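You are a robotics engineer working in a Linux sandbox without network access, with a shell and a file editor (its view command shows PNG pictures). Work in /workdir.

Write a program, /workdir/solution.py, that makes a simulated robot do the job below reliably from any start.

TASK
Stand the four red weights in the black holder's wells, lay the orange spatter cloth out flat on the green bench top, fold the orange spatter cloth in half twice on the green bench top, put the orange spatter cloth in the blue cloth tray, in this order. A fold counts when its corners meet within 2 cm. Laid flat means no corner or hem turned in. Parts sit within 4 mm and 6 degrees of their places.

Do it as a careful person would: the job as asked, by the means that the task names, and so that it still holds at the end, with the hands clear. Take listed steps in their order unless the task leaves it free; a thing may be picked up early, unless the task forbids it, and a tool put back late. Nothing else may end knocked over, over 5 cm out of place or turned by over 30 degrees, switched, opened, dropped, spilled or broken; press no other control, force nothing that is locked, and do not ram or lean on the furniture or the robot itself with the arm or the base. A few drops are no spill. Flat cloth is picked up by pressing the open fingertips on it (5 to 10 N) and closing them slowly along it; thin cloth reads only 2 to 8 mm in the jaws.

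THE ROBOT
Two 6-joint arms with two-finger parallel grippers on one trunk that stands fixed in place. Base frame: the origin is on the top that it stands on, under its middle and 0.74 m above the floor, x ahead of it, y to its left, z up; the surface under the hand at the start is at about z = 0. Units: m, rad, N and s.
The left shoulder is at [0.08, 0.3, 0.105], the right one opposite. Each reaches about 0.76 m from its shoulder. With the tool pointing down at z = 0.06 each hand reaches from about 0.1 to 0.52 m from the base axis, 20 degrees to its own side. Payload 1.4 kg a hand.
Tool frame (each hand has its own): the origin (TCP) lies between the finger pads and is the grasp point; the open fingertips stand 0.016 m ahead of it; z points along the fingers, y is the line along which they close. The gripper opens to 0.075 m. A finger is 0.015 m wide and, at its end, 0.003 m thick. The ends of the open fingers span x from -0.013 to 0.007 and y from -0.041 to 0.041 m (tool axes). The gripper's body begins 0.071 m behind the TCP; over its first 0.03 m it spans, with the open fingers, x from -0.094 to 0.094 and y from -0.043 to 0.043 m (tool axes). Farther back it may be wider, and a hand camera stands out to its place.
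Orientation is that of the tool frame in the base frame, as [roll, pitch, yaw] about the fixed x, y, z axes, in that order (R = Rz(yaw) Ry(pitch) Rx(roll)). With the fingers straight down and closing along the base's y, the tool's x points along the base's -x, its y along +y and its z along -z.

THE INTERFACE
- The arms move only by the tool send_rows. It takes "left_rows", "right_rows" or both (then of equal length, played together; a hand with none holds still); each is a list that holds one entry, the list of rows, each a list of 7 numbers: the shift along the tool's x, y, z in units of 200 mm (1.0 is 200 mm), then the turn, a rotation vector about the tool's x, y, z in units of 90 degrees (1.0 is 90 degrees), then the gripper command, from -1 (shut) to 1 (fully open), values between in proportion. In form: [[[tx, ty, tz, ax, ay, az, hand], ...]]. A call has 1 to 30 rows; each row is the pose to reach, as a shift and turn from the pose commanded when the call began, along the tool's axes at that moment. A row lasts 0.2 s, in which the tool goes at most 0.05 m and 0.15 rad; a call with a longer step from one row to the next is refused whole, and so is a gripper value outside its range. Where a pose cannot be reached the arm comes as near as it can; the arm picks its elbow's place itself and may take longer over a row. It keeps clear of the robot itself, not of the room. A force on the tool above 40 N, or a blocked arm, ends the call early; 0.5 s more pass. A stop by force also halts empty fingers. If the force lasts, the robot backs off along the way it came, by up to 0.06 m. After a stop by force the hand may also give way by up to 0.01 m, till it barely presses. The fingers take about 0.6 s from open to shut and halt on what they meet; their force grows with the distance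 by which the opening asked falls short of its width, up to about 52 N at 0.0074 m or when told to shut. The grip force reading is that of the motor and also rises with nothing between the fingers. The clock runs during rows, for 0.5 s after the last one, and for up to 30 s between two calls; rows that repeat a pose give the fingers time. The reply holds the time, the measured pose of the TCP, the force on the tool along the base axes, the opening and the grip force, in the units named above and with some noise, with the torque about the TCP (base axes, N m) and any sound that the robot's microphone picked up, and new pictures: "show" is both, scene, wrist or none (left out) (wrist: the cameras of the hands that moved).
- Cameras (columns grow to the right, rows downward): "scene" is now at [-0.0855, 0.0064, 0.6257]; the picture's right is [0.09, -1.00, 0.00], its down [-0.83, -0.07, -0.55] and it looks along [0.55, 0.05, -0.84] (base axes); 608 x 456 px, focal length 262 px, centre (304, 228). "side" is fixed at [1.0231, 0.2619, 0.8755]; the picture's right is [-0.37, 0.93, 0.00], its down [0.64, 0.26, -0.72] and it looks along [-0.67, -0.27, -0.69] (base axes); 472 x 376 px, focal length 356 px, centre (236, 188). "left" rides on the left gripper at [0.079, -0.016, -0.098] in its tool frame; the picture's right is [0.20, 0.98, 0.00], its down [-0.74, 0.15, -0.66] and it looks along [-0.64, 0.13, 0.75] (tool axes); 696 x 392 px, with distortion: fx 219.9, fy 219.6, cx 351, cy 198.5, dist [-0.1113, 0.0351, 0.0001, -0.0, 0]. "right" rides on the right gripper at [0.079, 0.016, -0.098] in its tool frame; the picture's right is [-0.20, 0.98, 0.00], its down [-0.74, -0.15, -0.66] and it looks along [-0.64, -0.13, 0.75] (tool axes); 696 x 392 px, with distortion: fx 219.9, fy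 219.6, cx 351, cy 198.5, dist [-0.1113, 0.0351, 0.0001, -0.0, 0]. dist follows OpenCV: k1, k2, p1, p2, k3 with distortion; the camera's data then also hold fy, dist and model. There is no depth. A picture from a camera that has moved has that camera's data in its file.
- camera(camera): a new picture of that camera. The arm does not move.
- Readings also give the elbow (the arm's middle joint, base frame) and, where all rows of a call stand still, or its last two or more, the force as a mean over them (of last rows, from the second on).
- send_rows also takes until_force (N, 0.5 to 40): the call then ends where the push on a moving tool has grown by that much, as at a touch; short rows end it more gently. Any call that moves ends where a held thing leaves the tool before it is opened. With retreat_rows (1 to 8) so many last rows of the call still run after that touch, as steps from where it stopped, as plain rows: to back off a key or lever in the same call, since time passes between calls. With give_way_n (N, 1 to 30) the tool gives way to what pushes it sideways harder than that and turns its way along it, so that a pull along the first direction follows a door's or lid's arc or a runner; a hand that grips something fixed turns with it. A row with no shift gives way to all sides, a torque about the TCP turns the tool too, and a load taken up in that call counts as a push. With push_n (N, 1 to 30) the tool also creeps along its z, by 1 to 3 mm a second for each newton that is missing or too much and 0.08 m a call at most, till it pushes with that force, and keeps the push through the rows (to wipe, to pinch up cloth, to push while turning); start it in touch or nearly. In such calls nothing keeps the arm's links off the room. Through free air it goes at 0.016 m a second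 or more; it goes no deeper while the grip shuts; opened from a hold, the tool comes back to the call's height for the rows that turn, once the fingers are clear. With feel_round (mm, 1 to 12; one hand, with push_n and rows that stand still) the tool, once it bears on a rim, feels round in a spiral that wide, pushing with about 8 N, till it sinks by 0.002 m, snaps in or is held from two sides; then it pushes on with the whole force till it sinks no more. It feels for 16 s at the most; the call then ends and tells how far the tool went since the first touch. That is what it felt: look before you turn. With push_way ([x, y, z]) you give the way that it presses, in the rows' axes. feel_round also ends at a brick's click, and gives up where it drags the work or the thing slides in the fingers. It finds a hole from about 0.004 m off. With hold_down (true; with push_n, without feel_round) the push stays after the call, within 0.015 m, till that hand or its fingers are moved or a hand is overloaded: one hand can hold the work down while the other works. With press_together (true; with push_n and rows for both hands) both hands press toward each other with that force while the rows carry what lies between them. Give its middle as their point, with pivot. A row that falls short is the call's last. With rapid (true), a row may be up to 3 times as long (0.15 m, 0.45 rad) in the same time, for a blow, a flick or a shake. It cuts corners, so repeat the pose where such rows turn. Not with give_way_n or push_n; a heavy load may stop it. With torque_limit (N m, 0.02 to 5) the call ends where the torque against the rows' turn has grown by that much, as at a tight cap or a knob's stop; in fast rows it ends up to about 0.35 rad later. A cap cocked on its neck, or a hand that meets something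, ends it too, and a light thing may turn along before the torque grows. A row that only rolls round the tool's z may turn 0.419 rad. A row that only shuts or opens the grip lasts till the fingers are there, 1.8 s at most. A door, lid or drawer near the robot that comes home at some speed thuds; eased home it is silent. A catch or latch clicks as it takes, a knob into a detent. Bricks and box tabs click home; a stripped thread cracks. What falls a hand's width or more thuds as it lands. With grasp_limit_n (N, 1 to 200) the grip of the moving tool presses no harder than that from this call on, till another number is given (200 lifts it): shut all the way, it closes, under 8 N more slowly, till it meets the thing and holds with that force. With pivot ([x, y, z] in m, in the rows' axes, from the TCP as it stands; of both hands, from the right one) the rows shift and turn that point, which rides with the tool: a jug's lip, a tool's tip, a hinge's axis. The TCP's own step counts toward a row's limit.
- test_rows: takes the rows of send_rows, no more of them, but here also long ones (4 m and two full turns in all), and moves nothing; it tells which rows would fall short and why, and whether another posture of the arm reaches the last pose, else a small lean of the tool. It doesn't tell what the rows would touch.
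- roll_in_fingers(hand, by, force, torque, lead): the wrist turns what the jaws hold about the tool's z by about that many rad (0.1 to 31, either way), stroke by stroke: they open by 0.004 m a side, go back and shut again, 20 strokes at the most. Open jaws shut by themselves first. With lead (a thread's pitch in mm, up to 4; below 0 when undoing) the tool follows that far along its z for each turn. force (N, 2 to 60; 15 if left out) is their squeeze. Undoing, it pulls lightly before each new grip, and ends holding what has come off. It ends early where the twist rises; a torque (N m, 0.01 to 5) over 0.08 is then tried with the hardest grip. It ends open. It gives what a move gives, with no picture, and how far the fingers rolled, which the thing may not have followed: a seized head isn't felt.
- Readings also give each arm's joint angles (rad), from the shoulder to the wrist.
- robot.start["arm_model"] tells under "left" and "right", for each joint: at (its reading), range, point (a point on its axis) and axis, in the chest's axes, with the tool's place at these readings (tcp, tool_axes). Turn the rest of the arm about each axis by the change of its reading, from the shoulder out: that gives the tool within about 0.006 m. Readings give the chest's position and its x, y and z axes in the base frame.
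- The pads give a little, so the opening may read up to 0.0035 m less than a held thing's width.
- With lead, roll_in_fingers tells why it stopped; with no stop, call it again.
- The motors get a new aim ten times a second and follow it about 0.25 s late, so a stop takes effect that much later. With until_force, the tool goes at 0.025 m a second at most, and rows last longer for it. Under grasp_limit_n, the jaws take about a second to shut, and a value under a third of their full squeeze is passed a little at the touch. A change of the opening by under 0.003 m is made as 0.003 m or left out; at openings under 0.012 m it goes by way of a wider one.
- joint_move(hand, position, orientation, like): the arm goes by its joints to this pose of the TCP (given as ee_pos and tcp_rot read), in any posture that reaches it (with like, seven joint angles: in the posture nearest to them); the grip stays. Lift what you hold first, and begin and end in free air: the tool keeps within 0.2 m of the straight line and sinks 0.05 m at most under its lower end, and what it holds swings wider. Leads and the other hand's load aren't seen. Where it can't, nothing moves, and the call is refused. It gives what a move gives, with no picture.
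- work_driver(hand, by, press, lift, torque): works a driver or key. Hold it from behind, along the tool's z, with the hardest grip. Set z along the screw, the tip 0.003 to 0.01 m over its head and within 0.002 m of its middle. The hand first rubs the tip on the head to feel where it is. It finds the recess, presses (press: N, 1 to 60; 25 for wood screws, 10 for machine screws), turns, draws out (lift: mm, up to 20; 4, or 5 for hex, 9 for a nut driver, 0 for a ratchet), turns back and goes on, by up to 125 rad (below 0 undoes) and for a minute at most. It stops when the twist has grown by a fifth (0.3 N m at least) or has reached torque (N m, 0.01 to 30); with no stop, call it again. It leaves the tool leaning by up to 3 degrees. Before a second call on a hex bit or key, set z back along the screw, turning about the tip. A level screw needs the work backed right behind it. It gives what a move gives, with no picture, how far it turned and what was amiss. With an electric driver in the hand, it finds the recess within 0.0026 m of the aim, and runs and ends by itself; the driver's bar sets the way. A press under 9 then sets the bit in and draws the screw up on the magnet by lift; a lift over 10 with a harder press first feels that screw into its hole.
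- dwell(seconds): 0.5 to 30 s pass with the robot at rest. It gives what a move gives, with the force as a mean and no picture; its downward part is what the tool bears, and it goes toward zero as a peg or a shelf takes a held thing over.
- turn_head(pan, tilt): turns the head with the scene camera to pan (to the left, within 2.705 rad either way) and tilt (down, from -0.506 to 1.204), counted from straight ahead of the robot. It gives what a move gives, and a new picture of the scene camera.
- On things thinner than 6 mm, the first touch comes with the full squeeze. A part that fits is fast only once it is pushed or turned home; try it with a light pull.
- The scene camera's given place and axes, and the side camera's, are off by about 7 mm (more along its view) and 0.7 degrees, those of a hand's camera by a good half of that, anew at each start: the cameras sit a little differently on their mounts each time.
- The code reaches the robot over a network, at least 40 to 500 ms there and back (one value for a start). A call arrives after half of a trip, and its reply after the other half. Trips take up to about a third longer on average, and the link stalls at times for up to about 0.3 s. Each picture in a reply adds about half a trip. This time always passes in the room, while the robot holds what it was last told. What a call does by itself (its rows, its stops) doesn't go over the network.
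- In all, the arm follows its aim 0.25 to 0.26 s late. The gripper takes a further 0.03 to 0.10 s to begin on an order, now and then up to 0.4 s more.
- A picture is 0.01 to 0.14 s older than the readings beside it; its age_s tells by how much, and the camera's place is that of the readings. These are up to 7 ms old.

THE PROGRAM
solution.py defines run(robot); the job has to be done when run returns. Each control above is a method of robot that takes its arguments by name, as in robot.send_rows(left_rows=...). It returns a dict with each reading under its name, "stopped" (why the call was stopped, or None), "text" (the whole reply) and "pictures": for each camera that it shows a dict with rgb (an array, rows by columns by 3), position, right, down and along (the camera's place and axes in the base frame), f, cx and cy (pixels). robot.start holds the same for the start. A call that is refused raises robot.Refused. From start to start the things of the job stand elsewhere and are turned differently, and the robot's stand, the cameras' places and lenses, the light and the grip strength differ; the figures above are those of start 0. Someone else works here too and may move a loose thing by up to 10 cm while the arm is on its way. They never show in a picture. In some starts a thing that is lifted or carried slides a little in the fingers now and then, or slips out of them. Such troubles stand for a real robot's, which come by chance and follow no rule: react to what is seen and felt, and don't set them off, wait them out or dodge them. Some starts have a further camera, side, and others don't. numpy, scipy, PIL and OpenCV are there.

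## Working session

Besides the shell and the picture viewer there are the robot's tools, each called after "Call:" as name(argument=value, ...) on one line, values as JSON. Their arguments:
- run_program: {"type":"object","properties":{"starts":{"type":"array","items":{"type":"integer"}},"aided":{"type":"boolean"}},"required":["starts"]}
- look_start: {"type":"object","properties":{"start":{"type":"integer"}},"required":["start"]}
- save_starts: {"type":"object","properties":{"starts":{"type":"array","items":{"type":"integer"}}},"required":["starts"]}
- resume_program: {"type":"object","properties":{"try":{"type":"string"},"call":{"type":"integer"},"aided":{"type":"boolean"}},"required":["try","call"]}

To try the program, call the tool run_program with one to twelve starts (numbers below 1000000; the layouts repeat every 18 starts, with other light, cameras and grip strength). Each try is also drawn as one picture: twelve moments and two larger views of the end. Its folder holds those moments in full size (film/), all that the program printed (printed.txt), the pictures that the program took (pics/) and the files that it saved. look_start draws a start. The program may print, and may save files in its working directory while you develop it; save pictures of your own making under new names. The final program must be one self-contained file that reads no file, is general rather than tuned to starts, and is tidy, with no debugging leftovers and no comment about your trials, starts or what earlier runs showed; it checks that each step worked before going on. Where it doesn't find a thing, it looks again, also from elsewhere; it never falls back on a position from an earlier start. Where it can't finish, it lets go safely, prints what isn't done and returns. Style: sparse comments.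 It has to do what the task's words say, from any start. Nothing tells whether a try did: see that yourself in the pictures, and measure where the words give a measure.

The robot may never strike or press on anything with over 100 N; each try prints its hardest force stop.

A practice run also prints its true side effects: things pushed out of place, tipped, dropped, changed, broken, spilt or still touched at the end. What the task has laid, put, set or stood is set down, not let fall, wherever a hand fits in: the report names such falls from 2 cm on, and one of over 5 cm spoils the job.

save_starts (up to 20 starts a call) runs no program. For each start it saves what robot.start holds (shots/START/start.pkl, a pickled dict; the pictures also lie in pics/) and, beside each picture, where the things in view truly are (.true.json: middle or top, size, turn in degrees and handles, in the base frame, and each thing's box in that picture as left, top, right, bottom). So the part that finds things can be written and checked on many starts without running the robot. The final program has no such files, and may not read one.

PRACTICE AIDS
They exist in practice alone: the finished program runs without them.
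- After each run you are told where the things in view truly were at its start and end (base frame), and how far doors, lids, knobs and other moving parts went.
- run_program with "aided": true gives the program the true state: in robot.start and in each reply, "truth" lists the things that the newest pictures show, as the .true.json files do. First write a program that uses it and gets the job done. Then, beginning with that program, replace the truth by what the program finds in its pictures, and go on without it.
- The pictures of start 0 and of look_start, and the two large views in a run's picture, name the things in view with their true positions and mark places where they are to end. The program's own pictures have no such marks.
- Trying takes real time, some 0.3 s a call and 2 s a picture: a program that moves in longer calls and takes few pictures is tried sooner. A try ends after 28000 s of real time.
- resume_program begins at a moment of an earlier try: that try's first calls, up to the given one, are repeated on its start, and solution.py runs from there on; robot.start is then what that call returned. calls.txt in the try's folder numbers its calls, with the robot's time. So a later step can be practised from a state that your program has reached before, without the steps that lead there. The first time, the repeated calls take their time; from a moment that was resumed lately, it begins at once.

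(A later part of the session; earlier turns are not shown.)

```bash
cd /workdir/dev; python3 sum.py '061*' | sed 's/!out of reach! //g; s/ (left hand): the held thing left the tool; the /L/g; s/ (right hand): the held thing left the tool; the/R/g' | cut -c1-330
```

```text
== 61_start169
73/191s d114/165 w277/313 f55 a20 tip end 0.50 apex 0.36 LAY [306-410] [248-380]
127/335s d370/321 w319/314 f88 a57 back [246-380] slide
131/354s d415/405 w301/361 f115 a71 tip end 0.50 apex 0.35 LAY [276-282]
177/473s d308/301 w407/407 f6 a74 back [286-290] slide
181/492s d413/411 w412/409 f9 a101 fold HEM !row 3R! 0.36 LAY [266-272]
202/543s d318/328 w375/415 f11 a76 back [266-274] slide
206/562s d416/407 w390/414 f16 a96 HEM 0.34 LAY [258-272]
222/606s d345/313 w402/409 f7 a79 back [258-276] slide
226/624s d417/412 w413/405 f7 a100 fold
250/676s d212/201 w424/418 f12 a51 (13 31) turn_strip slide
256/702s d415/426 w205/208 f13 a51 (12 31) turn_strip fold
283/770s d202/212 w212/206 f9 a25 (max 22) line_up slide
290/796s d215/210 w221/195 f12 a26 (max 23) tip !row 3L! !the cloth is not in the fingers!
302/829s d218/201 w221/198 f12 a26 (max 25) tip !the cloth is not in the fingers!
314/859s d212/206 w221/195 f10 a25 (max 22)
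== 61_start170
57/148s d130/169 w278/310 f71 a19 tip end 0.50 apex 0.36 LAY [258-322] [238-292]
107/284s d373/280 w407/413 f5 a80 back [244-298] slide
111/302s d418/414 w411/404 f5 a101 fold
129/350s d209/210 w420/413 f5 a51 (2 5) turn_strip slide
134/376s d415/415 w208/208 f4 a51 (3 6) turn_strip fold !row 4L!
165/443s d208/216 w213/206 f10 a26 (max 23) line_up slide
172/470s d208/211 w228/207 f9 a27 (max 24) tip end 0.42 end !the cloth is not in the fingers! 0.49 apex 0.34 LAY [266-322] [252-290]
254/684s d307/347 w356/311 f8 a65 back [256-288] slide
258/701s d423/414 w378/307 f12 a85 DIAG L !the cloth is not in the fingers!
275/752s d233/276 w156/114 f21 a20 tip end 0.50 apex 0.32 LAY [258-322] [240-284]
323/884s d361/298 w337/365 f22 a67
== 61_start173
52/137s d150/147 w250/308 f36 a20 tip end 0.50 apex 0.30 LAY [212-388] [190-398]
104/286s d359/354 w322/257 f9 a61 back [190-238] slide
108/305s d419/401 w332/283 f36 a71 tip !row 3L! end 0.48 apex !right hand out of reach, approached as far as the arm can!
141/395s d345/381 w192/125 f86 a26 tip end 0.50 apex 0.30 LAY [220-260] [198-236]
194/539s d351/302 w318/374 f22 a70 back [198-236] slide
198/558s d415/403 w348/374 f26 a89 DIAG R 0.50 apex 0.33 LAY [330-1000] [300-524] [266-490] !the cloth has not opened!
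241/688s d251/256 w218/320 f53 a30 (56 62) tip end 0.50 apex 0.35 LAY [216-230]
287/812s d332/305 w399/391 f8 a76 back [216-232] slide
291/831s d411/409 w405/396 f6 a98 fold
318/893s d211/210 w417/411 f6 a51 (7 13)
== 61_start174
53/131s d151/131 w262/279 f46 a18 tip end 0.50 apex 0.38 LAY [284-298]
102/252s d306/298 w380/365 f22 a67 back [288-294] slide
106/270s d414/417 w390/352 f27 a91 DIAG R 0.50 apex 0.35 LAY [262-284]
141/363s d305/331 w374/416 f12 a76 back [266-284] slide
145/381s d417/414 w410/411 f7 a101 fold
169/436s d211/212 w416/417 f5 a51 (2 3) turn_strip slide
174/460s d411/414 w206/208 f5 a51 (3 4) turn_strip fold
195/509s d208/201 w212/204 f7 a25 (max 8) line_up slide
200/531s d218/209 w207/203 f6 a25 (max 8) line_up stow !out of reach!
220/577s d218/196 w218/198 f9 a24 (max 10)
== 61_start175
60/155s d291/261 w139/173 f80 a19 tip end 0.51 apex 0.32 LAY [256-536] [240-294]
113/297s d364/323 w310/378 f71 a67 back [240-286] slide
117/314s d419/399 w331/389 f73 a83 DIAG R 0.51 apex 0.39 LAY [276-286]
150/409s d299/319 w409/408 f6 a76 back [280-294] slide
154/428s d415/409 w414/410 f8 a101 fold
179/490s d211/213 w417/419 f5 a51 (2 5) turn_strip slide !left hand out of reach, approached as far as the arm can! !row 2 (left hand): the arm was blocked (arm near the ! !left hand out of reach, approached as far as the arm can!
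189/520s d418/414 w207/208 f6 a51 (3 5) turn_strip fold
212/573s d206/216 w208/208 f11 a26 (max 25) line_up slide
217/595s d210/214 w221/196 f13 a26 (max 26) tip end !row 8L!
228/625s d203/213 w167/210 f39 a20 (max 71) tip end 0.26 end 0.36 end 0.48 apex 0.35 LAY [270-406] [246-372] [226-352]
325/887s d381/368 w389/325 f122 a58
== 61_start176
53/134s d125/131 w271/281 f49 a18 tip end 0.50 apex 0.38 LAY [254-270]
100/253s d337/329 w383/353 f7 a73 back [256-266] slide
104/273s d413/414 w390/348 f6 a90 DIAG R 0.50 apex 0.36 LAY [268-282]
141/366s d305/332 w379/356 f11 a71 back [268-286] slide
145/386s d414/417 w380/347 f14 a91 DIAG R 0.50 apex 0.37 LAY [278-288]
182/479s d303/323 w395/349 f16 a68 back [278-288] slide
186/499s d414/416 w384/338 f13 a90 DIAG R 0.50 apex 0.35 LAY [254-270]
220/588s d339/322 w369/363 f12 a74 back [256-272] slide
224/607s d415/413 w376/362 f18 a91 DIAG R 0.49 apex 0.36 LAY [280-294]
261/700s d292/317 w368/424 f48 a70 back [284-298] slide
265/720s d411/412 w377/420 f58 a93 tip end 0.48 apex 0.40 LAY [292-304]
316/850s d294/266 w410/407 f27 a67 back [304-316] slide
320/870s d410/410 w413/407 f6 a100
== 61_start179
52/145s d308/298 w143/132 f45 a20 tip end 0.48 apex 0.33 LAY [276-1000] [264-1000] [236-1000] !the cloth has not opened!
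111/331s d389/404 w152/155 f72 a29 tip end 0.42 end 0.50 apex 0.35 LAY [266-294]
181/524s d308/335 w345/319 f6 a64 back [266-292] slide
185/542s d419/413 w406/354 f32 a87 HEM 0.36 LAY [250-256]
201/584s d337/343 w405/413 f4 a83 back [250-256] slide
205/602s d418/414 w410/407 f7 a100 fold
227/656s d215/211 w415/417 f7 a51 (4 5) turn_strip slide
233/682s d412/420 w207/208 f5 a51 (4 7) turn_strip fold !the cloth is not in the fingers!
253/728s d387/401 w210/210 f11 a48 (4 8) tip end !row 2R! 0.37 end 0.38 !right hand out of reach, approached as far as the arm can!
311/902s d168/136 w315/354 f62 a24 (44 56)
== 61_start181
60/168s d132/144 w254/293 f64 a19 tip end 0.49 apex 0.38 LAY [294-330] [278-308]
116/320s d316/246 w376/391 f18 a65 back [284-318] slide
120/340s d410/402 w389/390 f17 a93 HEM !row 3L! 0.34 LAY [330-356] [296-314]
143/401s d299/278 w335/311 f15 a59 back [300-318] slide
147/421s d412/414 w404/356 f40 a92 HEM 0.35 LAY [248-252]
163/464s d334/336 w402/410 f13 a84 back [248-256] slide
167/482s d415/416 w407/402 f13 a101 fold DIAG R 0.50 apex 0.38 LAY [258-282]
203/583s d304/339 w405/412 f9 a80 back [260-282] slide
207/602s d414/415 w409/411 f8 a101 fold
229/656s d208/210 w414/417 f3 a52 (4 5) turn_strip slide
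234/681s d415/415 w205/208 f5 a51 (4 5) turn_strip fold
257/739s d207/200 w209/207 f5 a25 (max 6) line_up slide
264/766s d211/210 w209/214 f9 a26 (max 7) line_up slide
269/788s d210/209 w210/214 f9 a26 (max 7) line_up stow
287/832s d204/151 w207/209 f10 a22 (max 5) tip end 0.49 apex !row 2 (right hand): the force on the tool passed its ! !the cloth is not in the fingers! 0.37 LAY [270-278]
352/1010s d316/308 w397/411 f9 a77
== 61_start182
53/162s d262/274 w155/116 f27 a20 tip end 0.49 apex 0.37 LAY [272-298]
99/301s d325/284 w389/412 f9 a75 back [276-298] slide
103/321s d413/408 w411/404 f8 a100 fold
127/389s d213/209 w421/415 f6 a52 (9 10) turn_strip slide
132/416s d417/418 w207/207 f4 a51 (8 9) turn_strip fold !the cloth is not in the fingers!
150/466s d388/402 w210/207 f10 a49 (7 11) tip end 0.50 apex 0.37 LAY [258-316] [248-288]
198/620s d359/304 w337/387 f15 a73 back [248-284] slide
202/639s d411/420 w414/379 f8 a99 HEM 0.36 LAY [254-262]
218/692s d328/340 w407/410 f7 a83 back [258-264] slide
222/711s d414/418 w411/405 f7 a102 fold HEM 0.34 LAY [252-270]
240/772s d347/320 w406/409 f8 a82 back [254-274] slide
244/792s d415/416 w410/405 f6 a101 fold !row 2R!
267/851s d213/212 w414/418 f5 a52 (4 5)
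== 61_start183
74/202s d147/140 w279/309 f30 a20 tip end 0.50 apex 0.37 LAY [212-278] [192-246]
124/345s d366/278 w406/415 f6 a79 back [198-250] slide
128/364s d414/414 w413/403 f4 a100 fold
150/422s d209/208 w420/416 f5 a51 (6 8) turn_strip slide
155/448s d424/415 w206/208 f5 a51 (6 6) turn_strip fold
178/504s d223/203 w220/199 f12 a26 (max 35) tip end !row 3R! 0.27 !left hand out of reach, approached as far as the arm can!
213/602s d147/128 w203/153 f13 a14 (max 62) tip !row 3L! end 0.39 end 0.49 apex 0.36 LAY [228-344] [214-322] [218-318] !the cloth has not opened!
295/830s d201/230 w269/245 f68 a24 tip end 0.50 apex 0.37 LAY [234-332] [246-308]
346/970s d314/298 w363/349 f50 a56
== 61_start184
54/151s d156/132 w337/272 f46 a19 tip end 0.50 apex !row 6 (right hand): the force on the tool passed its !
91/262s d268/251 w241/266 f106 a19 tip end !row 3R! 0.51 apex 0.39 LAY [280-372] [260-354]
146/422s d330/340 w370/318 f11 a67 back [260-264] slide
150/441s d413/421 w393/323 f17 a86 DIAG R 0.50 apex 0.37 LAY [258-262]
185/544s d335/326 w405/410 f6 a81 back [258-266] slide
189/564s d417/411 w410/404 f7 a99 fold
211/620s d211/208 w413/418 f3 a51 (2 4) turn_strip slide
216/645s d412/418 w207/208 f5 a51 (2 4) turn_strip fold !the cloth is not in the fingers!
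239/701s d381/400 w209/209 f5 a47 (2 10) tip end 0.44 end 0.51 apex 0.36 LAY [280-292]
309/899s d293/303 w398/412 f8 a73
== 61_start186
76/225s d145/137 w239/287 f36 a19 tip end 0.49 apex 0.40 LAY [286-350] [270-340]
130/380s d213/314 w412/406 f8 a63 back [306-368] slide
135/404s d408/412 w402/413 f8 a99 fold
155/454s d207/208 w428/414 f11 a51 (15 22) tip end 0.38 end 0.43 end 0.41 end 0.43 !opposite corners were not found!
250/725s d231/253 w166/119 f30 a17 (63 96) tip end 0.46 end 0.48 apex 0.29 !these are not neighbouring corners!
322/932s d235/238 w282/269 f114 a20
```

```bash
cd /workdir/runs; p(){ echo "== $1"; awk -v a=$2 -v b=$3 '{n=substr($1,2)+0} n>=a&&n<=b' 061_start$1/dbg.txt | grep "MISSES\|GATHERED\|held\|Stopped\|PRESSED\|STOPPED\|PINCH" | cut -c1-130 | sed 's/    / /'; }; p 170 135 160; p 174 175 190;  p 175 190 207; p 179 234 252; p 181 235 252; p 182 133 149; p 183 156 173; p 184 217 238
```

```text
== 170
[136 384] PINCH left [0.3622 0.1514] head -1.56 z [ 0.0053 -0.3616 -0.9323] [0.213 0.207 0.202 0.2  ]
[136 384] PINCH right [ 0.3802 -0.0288] head 1.59 z [-0.0053  0.3616 -0.9323] [0.275 0.27  0.289 0.289]
[137 387] PRESSED left jaw 0.075 miss [ 1.4 -2.3]
[137 387] PRESSED right jaw 0.075 miss [ 2.6 -0.2]
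[138 387] GATHERED [0. 0. 0. 0.]
[138 387] MISSES 0.000 {'left': [3.0, -0.3], 'right': [-5.2, -3.2]}
[139 390] PRESSED left jaw 0.075 miss [ 4.  -2.6]
[139 390] PRESSED right jaw 0.075 miss [ 1.2 -1.3]
[140 390] GATHERED [0. 0. 0. 0.]
[140 390] MISSES 0.000 {'left': [2.7, -3.3], 'right': [-1.8, -0.2]}
[141 393] PRESSED left jaw 0.075 miss [ 3.3 -2.9]
[142 393] GATHERED [0. 0. 0. 0.]
[142 393] MISSES 0.000 {'left': [-0.9, 0.7], 'right': [-1.7, 2.7]}
[144 397] GATHERED [ 18.6 -15.6 -19.1  16.6]
[144 397] MISSES 0.034 {'left': [-3.2, -0.0], 'right': [-4.1, -0.1]}
[145 400] PRESSED left jaw 0.041 miss [ 2.5 -3. ]
[145 400] PRESSED right jaw 0.041 miss [ 0.8 -1. ]
[146 400] GATHERED [ 18.4 -16.  -18.7  16.2]
[146 400] MISSES 0.034 {'left': [0.4, 0.0], 'right': [2.1, 0.0]}
[147 403] PRESSED right jaw 0.041 miss [ 2.5 -0.6]
[148 403] GATHERED [ 18.1 -16.1 -18.7  16.3]
[148 403] MISSES 0.034 {'left': [0.4, 0.0], 'right': [3.2, 0.0]}
[149 406] PRESSED right jaw 0.041 miss [ 2.6 -0.8]
[150 409] STOPPED stopped in row 4 (left hand): the held thing left the tool; the commanded pose is now the measured one
[150 409] !! Stopped stopped in row 4 (left hand): the held thing left the tool; the commanded pose is now the measured one
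[153 415] held [('left', 0.0039), ('right', 0.0042)]
[155 418] held [('left', 0.0039), ('right', 0.0042)]
[157 423] held [('left', 0.0039), ('right', 0.0042)]
[158 428] held [('left', 0.0039), ('right', 0.0042)]
== 174
[176 468] PINCH left [0.3717 0.1466] head -1.59 z [-0.0078 -0.3615 -0.9323] [0.203 0.205 0.209 0.208]
[176 468] PINCH right [ 0.3656 -0.0317] head 1.55 z [ 0.0078  0.3615 -0.9323] [0.28  0.283 0.282 0.28 ]
[177 472] PRESSED left jaw 0.075 miss [ 2.3 -1.6]
[177 472] PRESSED right jaw 0.075 miss [0.9 3. ]
[178 472] GATHERED [0. 0. 0. 0.]
[178 472] MISSES 0.000 {'left': [-2.4, -4.1], 'right': [-0.7, 2.1]}
[179 474] PRESSED left jaw 0.075 miss [ 2.6 -0.9]
[180 474] GATHERED [0. 0. 0. 0.]
[180 474] MISSES 0.000 {'left': [0.4, 1.8], 'right': [-0.7, 2.1]}
[182 478] GATHERED [ 17.9 -12.9 -18.1  16.1]
[182 478] MISSES 0.034 {'left': [-1.4, 0.0], 'right': [0.4, -0.0]}
[185 484] held [('left', 0.0047), ('right', 0.0062)]
[187 487] held [('left', 0.0047), ('right', 0.0062)]
[189 491] held [('left', 0.0047), ('right', 0.0059)]
[190 496] held [('left', 0.0047), ('right', 0.0062)]
== 175
[191 528] PINCH left [0.3841 0.1648] head -1.65 z [-0.0289 -0.3605 -0.9323] [0.199 0.197 0.213 0.211]
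[191 528] PINCH right [ 0.3735 -0.0257] head 1.49 z [ 0.0289  0.3605 -0.9323] [0.272 0.273 0.291 0.289]
[192 531] PRESSED left jaw 0.075 miss [ 3.7 -1.8]
[192 531] PRESSED right jaw 0.075 miss [4.4 0.8]
[193 531] GATHERED [0. 0. 0. 0.]
[193 531] MISSES 0.000 {'left': [1.2, -3.7], 'right': [-3.4, -2.1]}
[194 534] PRESSED right jaw 0.075 miss [ 3.5 -1. ]
[195 534] GATHERED [0. 0. 0. 0.]
[195 534] MISSES 0.000 {'left': [1.0, -4.8], 'right': [-2.2, 0.3]}
[196 537] PRESSED right jaw 0.075 miss [ 2.8 -0.2]
[197 537] GATHERED [0. 0. 0. 0.]
[197 537] MISSES 0.000 {'left': [0.9, -4.7], 'right': [-2.1, -1.8]}
[199 541] GATHERED [ 19.1 -15.2 -17.3  15.9]
[199 541] MISSES 0.034 {'left': [0.1, -0.0], 'right': [0.1, -0.0]}
[202 548] held [('left', 0.004), ('right', 0.0048)]
[204 551] held [('left', 0.004), ('right', 0.0048)]
[206 555] held [('left', 0.004), ('right', 0.0044)]
[207 560] held [('left', 0.004), ('right', 0.0046)]
== 179
[235 691] PINCH left [0.3766 0.1563] head -1.59 z [-0.006  -0.3616 -0.9323] [0.222 0.192 0.196 0.217]
[235 691] PINCH right [ 0.3645 -0.024 ] head 1.55 z [ 0.006   0.3616 -0.9323] [0.284 0.276 0.279 0.279]
[236 694] PRESSED left jaw 0.075 miss [ 1.1 -2.8]
[236 694] PRESSED right jaw 0.075 miss [ 3.8 -0.8]
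[237 694] GATHERED [0. 0. 0. 0.]
[237 694] MISSES 0.000 {'left': [-1.4, -2.1], 'right': [2.1, -3.6]}
[238 698] PRESSED right jaw 0.075 miss [2.3 0.1]
[239 698] GATHERED [0. 0. 0. 0.]
[239 698] MISSES 0.000 {'left': [-1.4, -2.1], 'right': [0.0, 0.8]}
[241 702] GATHERED [ 22.7 -11.6 -19.   14.7]
[241 702] MISSES 0.034 {'left': [0.1, -0.0], 'right': [1.7, -0.0]}
[242 705] PRESSED right jaw 0.041 miss [ 1.9 -1.7]
[243 705] GATHERED [ 22.  -11.4 -19.   14.9]
[243 705] MISSES 0.034 {'left': [0.3, -0.0], 'right': [2.0, -0.0]}
[244 709] PRESSED right jaw 0.041 miss [ 2.3 -1.7]
[245 709] GATHERED [ 22.1 -11.8 -18.8  14.9]
[245 709] MISSES 0.034 {'left': [0.3, -0.0], 'right': [1.0, -0.0]}
[249 718] held [('left', 0.0749), ('right', 0.0746)]
[249 718] !! Stopped the cloth is not in the fingers
== 181
[236 690] PINCH left [0.3725 0.146 ] head -1.63 z [-0.0218 -0.361  -0.9323] [0.201 0.214 0.212 0.199]
[236 690] PINCH right [ 0.3596 -0.0298] head 1.51 z [ 0.0218  0.361  -0.9323] [0.277 0.284 0.281 0.274]
[237 693] PRESSED left jaw 0.075 miss [ 0.9 -2.3]
[237 693] PRESSED right jaw 0.075 miss [2.7 1.8]
[238 693] GATHERED [0. 0. 0. 0.]
[238 693] MISSES 0.000 {'left': [-2.0, -2.6], 'right': [-4.6, 0.8]}
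[239 697] PRESSED right jaw 0.075 miss [1.7 2.3]
[240 697] GATHERED [0. 0. 0. 0.]
[240 697] MISSES 0.000 {'left': [-2.0, -1.9], 'right': [-1.3, 0.5]}
[242 701] GATHERED [ 17.3 -17.6 -20.5  14.3]
[242 701] MISSES 0.034 {'left': [-3.3, 0.2], 'right': [-1.7, 0.1]}
[243 705] PRESSED left jaw 0.041 miss [0.9 0. ]
[243 705] PRESSED right jaw 0.041 miss [2.2 3. ]
[244 705] GATHERED [ 17.1 -17.  -19.6  14.3]
[244 705] MISSES 0.034 {'left': [-0.9, 0.1], 'right': [1.4, -0.1]}
[247 712] held [('left', 0.005), ('right', 0.004)]
[249 715] held [('left', 0.005), ('right', 0.004)]
[251 719] held [('left', 0.005), ('right', 0.004)]
[252 725] held [('left', 0.005), ('right', 0.004)]
== 182
[134 425] PINCH left [0.3577 0.1567] head -1.54 z [ 0.0096 -0.3615 -0.9323] [0.202 0.196 0.216 0.208]
[134 425] PINCH right [ 0.3692 -0.0296] head 1.60 z [-0.0096  0.3615 -0.9323] [0.271 0.265 0.29  0.285]
[135 429] PRESSED left jaw 0.075 miss [ 0.6 -1.1]
[135 429] PRESSED right jaw 0.075 miss [ 3.4 -0.3]
[136 429] GATHERED [0. 0. 0. 0.]
[136 429] MISSES 0.000 {'left': [0.3, -1.9], 'right': [-5.1, -5.0]}
[137 433] PRESSED right jaw 0.075 miss [ 1.8 -1.5]
[138 433] GATHERED [0. 0. 0. 0.]
[138 433] MISSES 0.000 {'left': [0.1, -1.4], 'right': [-2.1, 0.3]}
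[139 437] PRESSED right jaw 0.075 miss [ 2.7 -0.1]
[140 437] GATHERED [0. 0. 0. 0.]
[140 437] MISSES 0.000 {'left': [0.2, -1.4], 'right': [1.2, 2.0]}
[142 445] GATHERED [ 17.7 -15.5 -20.4  17. ]
[142 445] MISSES 0.034 {'left': [-1.2, -0.0], 'right': [0.3, 0.0]}
[146 456] held [('left', 0.0744), ('right', 0.075)]
[146 456] !! Stopped the cloth is not in the fingers
== 183
[157 457] PINCH left [0.3223 0.0295] head -1.55 z [ 0.0062 -0.3616 -0.9323] [0.285 0.28  0.276 0.274]
[157 457] PINCH right [ 0.334  -0.1476] head 1.59 z [-0.0062  0.3616 -0.9323] [0.225 0.22  0.194 0.192]
[158 460] PRESSED left jaw 0.075 miss [ 1.8 -1.3]
[158 460] PRESSED right jaw 0.075 miss [3.2 2.3]
[159 460] GATHERED [0. 0. 0. 0.]
[159 460] MISSES 0.000 {'left': [-4.5, 2.2], 'right': [-5.8, 1.7]}
[160 464] PRESSED left jaw 0.075 miss [ 1.3 -1.3]
[160 464] PRESSED right jaw 0.075 miss [0.  1.2]
[161 464] GATHERED [0. 0. 0. 0.]
[161 464] MISSES 0.000 {'left': [-0.1, 0.1], 'right': [-3.3, -1.1]}
[162 467] PRESSED right jaw 0.075 miss [1.1 2.2]
[163 467] GATHERED [0. 0. 0. 0.]
[163 467] MISSES 0.000 {'left': [-0.0, 0.1], 'right': [0.5, 1.0]}
[165 470] GATHERED [ 16.3 -19.7 -17.1  16.6]
[165 470] MISSES 0.034 {'left': [-0.5, -0.0], 'right': [1.3, 0.0]}
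[168 477] held [('left', 0.0042), ('right', 0.0042)]
[170 481] held [('left', 0.0042), ('right', 0.0042)]
[172 485] held [('left', 0.0042), ('right', 0.0042)]
[173 491] held [('left', 0.0042), ('right', 0.0045)]
== 184
[218 654] PINCH left [0.3706 0.0365] head -1.52 z [ 0.0173 -0.3612 -0.9323] [0.269 0.272 0.29  0.289]
[218 654] PINCH right [ 0.3685 -0.1451] head 1.62 z [-0.0173  0.3612 -0.9323] [0.203 0.206 0.208 0.208]
[219 658] PRESSED left jaw 0.075 miss [-3.8 -6.3]
[219 658] PRESSED right jaw 0.075 miss [1.7 1.7]
[220 658] GATHERED [0. 0. 0. 0.]
[220 658] MISSES 0.000 {'left': [-8.2, -4.2], 'right': [2.0, 1.4]}
[221 661] PRESSED left jaw 0.075 miss [-5.6 -7.6]
[221 661] PRESSED right jaw 0.075 miss [0.8 0.9]
[222 661] GATHERED [0. 0. 0. 0.]
[222 661] MISSES 0.000 {'left': [-2.7, -2.2], 'right': [-0.9, 1.3]}
[223 665] PRESSED left jaw 0.075 miss [-6.5 -7.6]
[224 665] GATHERED [0. 0. 0. 0.]
[224 665] MISSES 0.000 {'left': [-0.8, -0.0], 'right': [-0.9, 1.3]}
[226 669] GATHERED [ 15.5 -19.6 -13.5  13. ]
[226 669] MISSES 0.034 {'left': [0.9, 0.0], 'right': [-3.1, -0.1]}
[227 674] PRESSED right jaw 0.041 miss [ 0.3 -2.7]
[228 674] GATHERED [ 16.1 -18.6 -12.   14.2]
[228 674] MISSES 0.034 {'left': [1.5, 0.1], 'right': [0.7, 0.0]}
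[229 678] PRESSED left jaw 0.041 miss [-4.7 -6.1]
[230 678] GATHERED [ 16.2 -18.9 -11.4  14. ]
[230 678] MISSES 0.034 {'left': [4.2, 0.2], 'right': [0.6, 0.0]}
[231 682] PRESSED left jaw 0.041 miss [-5.3 -6.4]
[235 691] held [('left', 0.0752), ('right', 0.0744)]
[235 691] !! Stopped the cloth is not in the fingers
```

```bash
cd /workdir/dev; cat t_zoom.py; cat t_f3.py
```

```text
"""pictures cropped round the cloth: t_zoom.py DIR:lo:hi[:tags[:cams]] ... ; env HALF, COLS"""
from off import *
half=float(os.environ.get('HALF',.19)); S=int(os.environ.get('S',330)); ims=[]
for a in sys.argv[1:]:
    a=a.split(':'); L=Log('/workdir/runs/'+a[0]); pre=a[3] if len(a)>3 else ''; cams=a[4].split(',') if len(a)>4 else ('scene',)
    for cam in cams:
      for i,e in enumerate(L.log):
        if not int(a[1])<=e['n']<=int(a[2]) or pre and not any(p in e.get('tag','') for p in pre.split(',')): continue
        if cam not in e['reply'].get('pictures',{}): continue
        v=L.view(i,cam); T=[t for t in e['reply'].get('truth',[]) if 'spatter' in t['name']]
        if not T: continue
        c=np.array(T[0]['centre']); u=v.project(c); r=half*v.focal[0]/((c-v.place)@v.axes[2]); k=S/2/r
        M=np.array([[k,0,S/2-k*u[0]],[0,k,S/2-k*u[1]]]); im=cv2.warpAffine(v.rgb,M,(S,S),flags=cv2.INTER_CUBIC)
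        im=np.clip(im*(120/max(np.median(im[...,1]),60)),0,255).astype(np.uint8)
        P=v.project(np.array(T[0]['own_corners']))*k+M[:,2]
        if cam in('left','right'): im=im[::-1,::-1].copy(); P=S-1-P
        for j,p in enumerate(P):
            if np.abs(p).max()<3000: cv2.circle(im,tuple(p.astype(int)),1,(255,255,255),-1)
        ims.append(label(im,'%s %s'%(a[0].split('start')[1],e.get('tag',e['n']))))
sheet(ims[:24],int(os.environ.get('COLS',5)))
import sys,re,glob,ast
import numpy as np
np.set_printoptions(suppress=True,linewidth=220)
I=lambda x:np.round(1000*np.array(x)).astype(int).tolist()
for d in sorted(sum((glob.glob('/workdir/runs/'+a) for a in sys.argv[1:]),[]),key=lambda d:int(d.split('start')[-1])):
    L=open(d+'/dbg.txt').read().split('\n'); on=False; prev=None
    for l in L:
        m=re.match(r'\[(\d+) (\d+)\]\s+(.*)',l)
        if not m: continue
        n,t,s=m.groups()
        if s.startswith('TRUE'):
            C=np.array(ast.literal_eval(s[5:s.index(']]')+2]))
            if on and 'pinched' in S and 'hanging' in S:
                D=np.linalg.norm(C0[:,None,:2]-C0[None,:,:2],axis=-1); g=np.sort(D[np.triu_indices(4,1)])
                near=np.argsort(C0[:,0])[:2]; far=np.argsort(C0[:,0])[2:]
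                if g[0]<.1:
                    near=near[np.argsort(-C0[near,2])]; far=far[np.argsort(-C0[far,2])]
                    o=np.r_[near,far]
                    u=C0[far,:2].mean(0)-C0[near,:2].mean(0); u/=np.linalg.norm(u); w=np.array([-u[1],u[0]]); mid=C0[:,:2].mean(0)
                    print(d[-3:],n0,'held',H,' order near-top near-bot far-top far-bot',o, 'open side y %.2f'%mid[1])
                    print('    before along',I((C0[o,:2]-mid)@u),'across',I((C0[o,:2]-mid)@w),'z',I(C0[o,2]))
                    print('    pinch  along',I((S['pinched'][o,:2]-mid)@u))
                    h=S['hanging'][o]; print('    hang   z',I(h[:,2]-h[:,2].mean()),'y',I(h[:,1]-h[:,1].mean()),'x',I(h[:,0]-h[:,0].mean()),'mean z',I(h[:,2].mean()))
                    h=C[o]; print('    end    x',I(h[:,0]-h[:,0].mean()),'y',I(h[:,1]-h[:,1].mean()),'z',I(h[:,2]))
            on=False; C0=C; n0=n
        elif s.startswith('> fold'): on=True; S={}; H=None
        elif not on: continue
        elif s.startswith('held') and H is None: H=re.findall(r'0\.\d+',s)
        elif s.startswith('true '): S[s.split()[1]]=np.array(ast.literal_eval(s[s.index('[['):s.index(']]')+2]))
```

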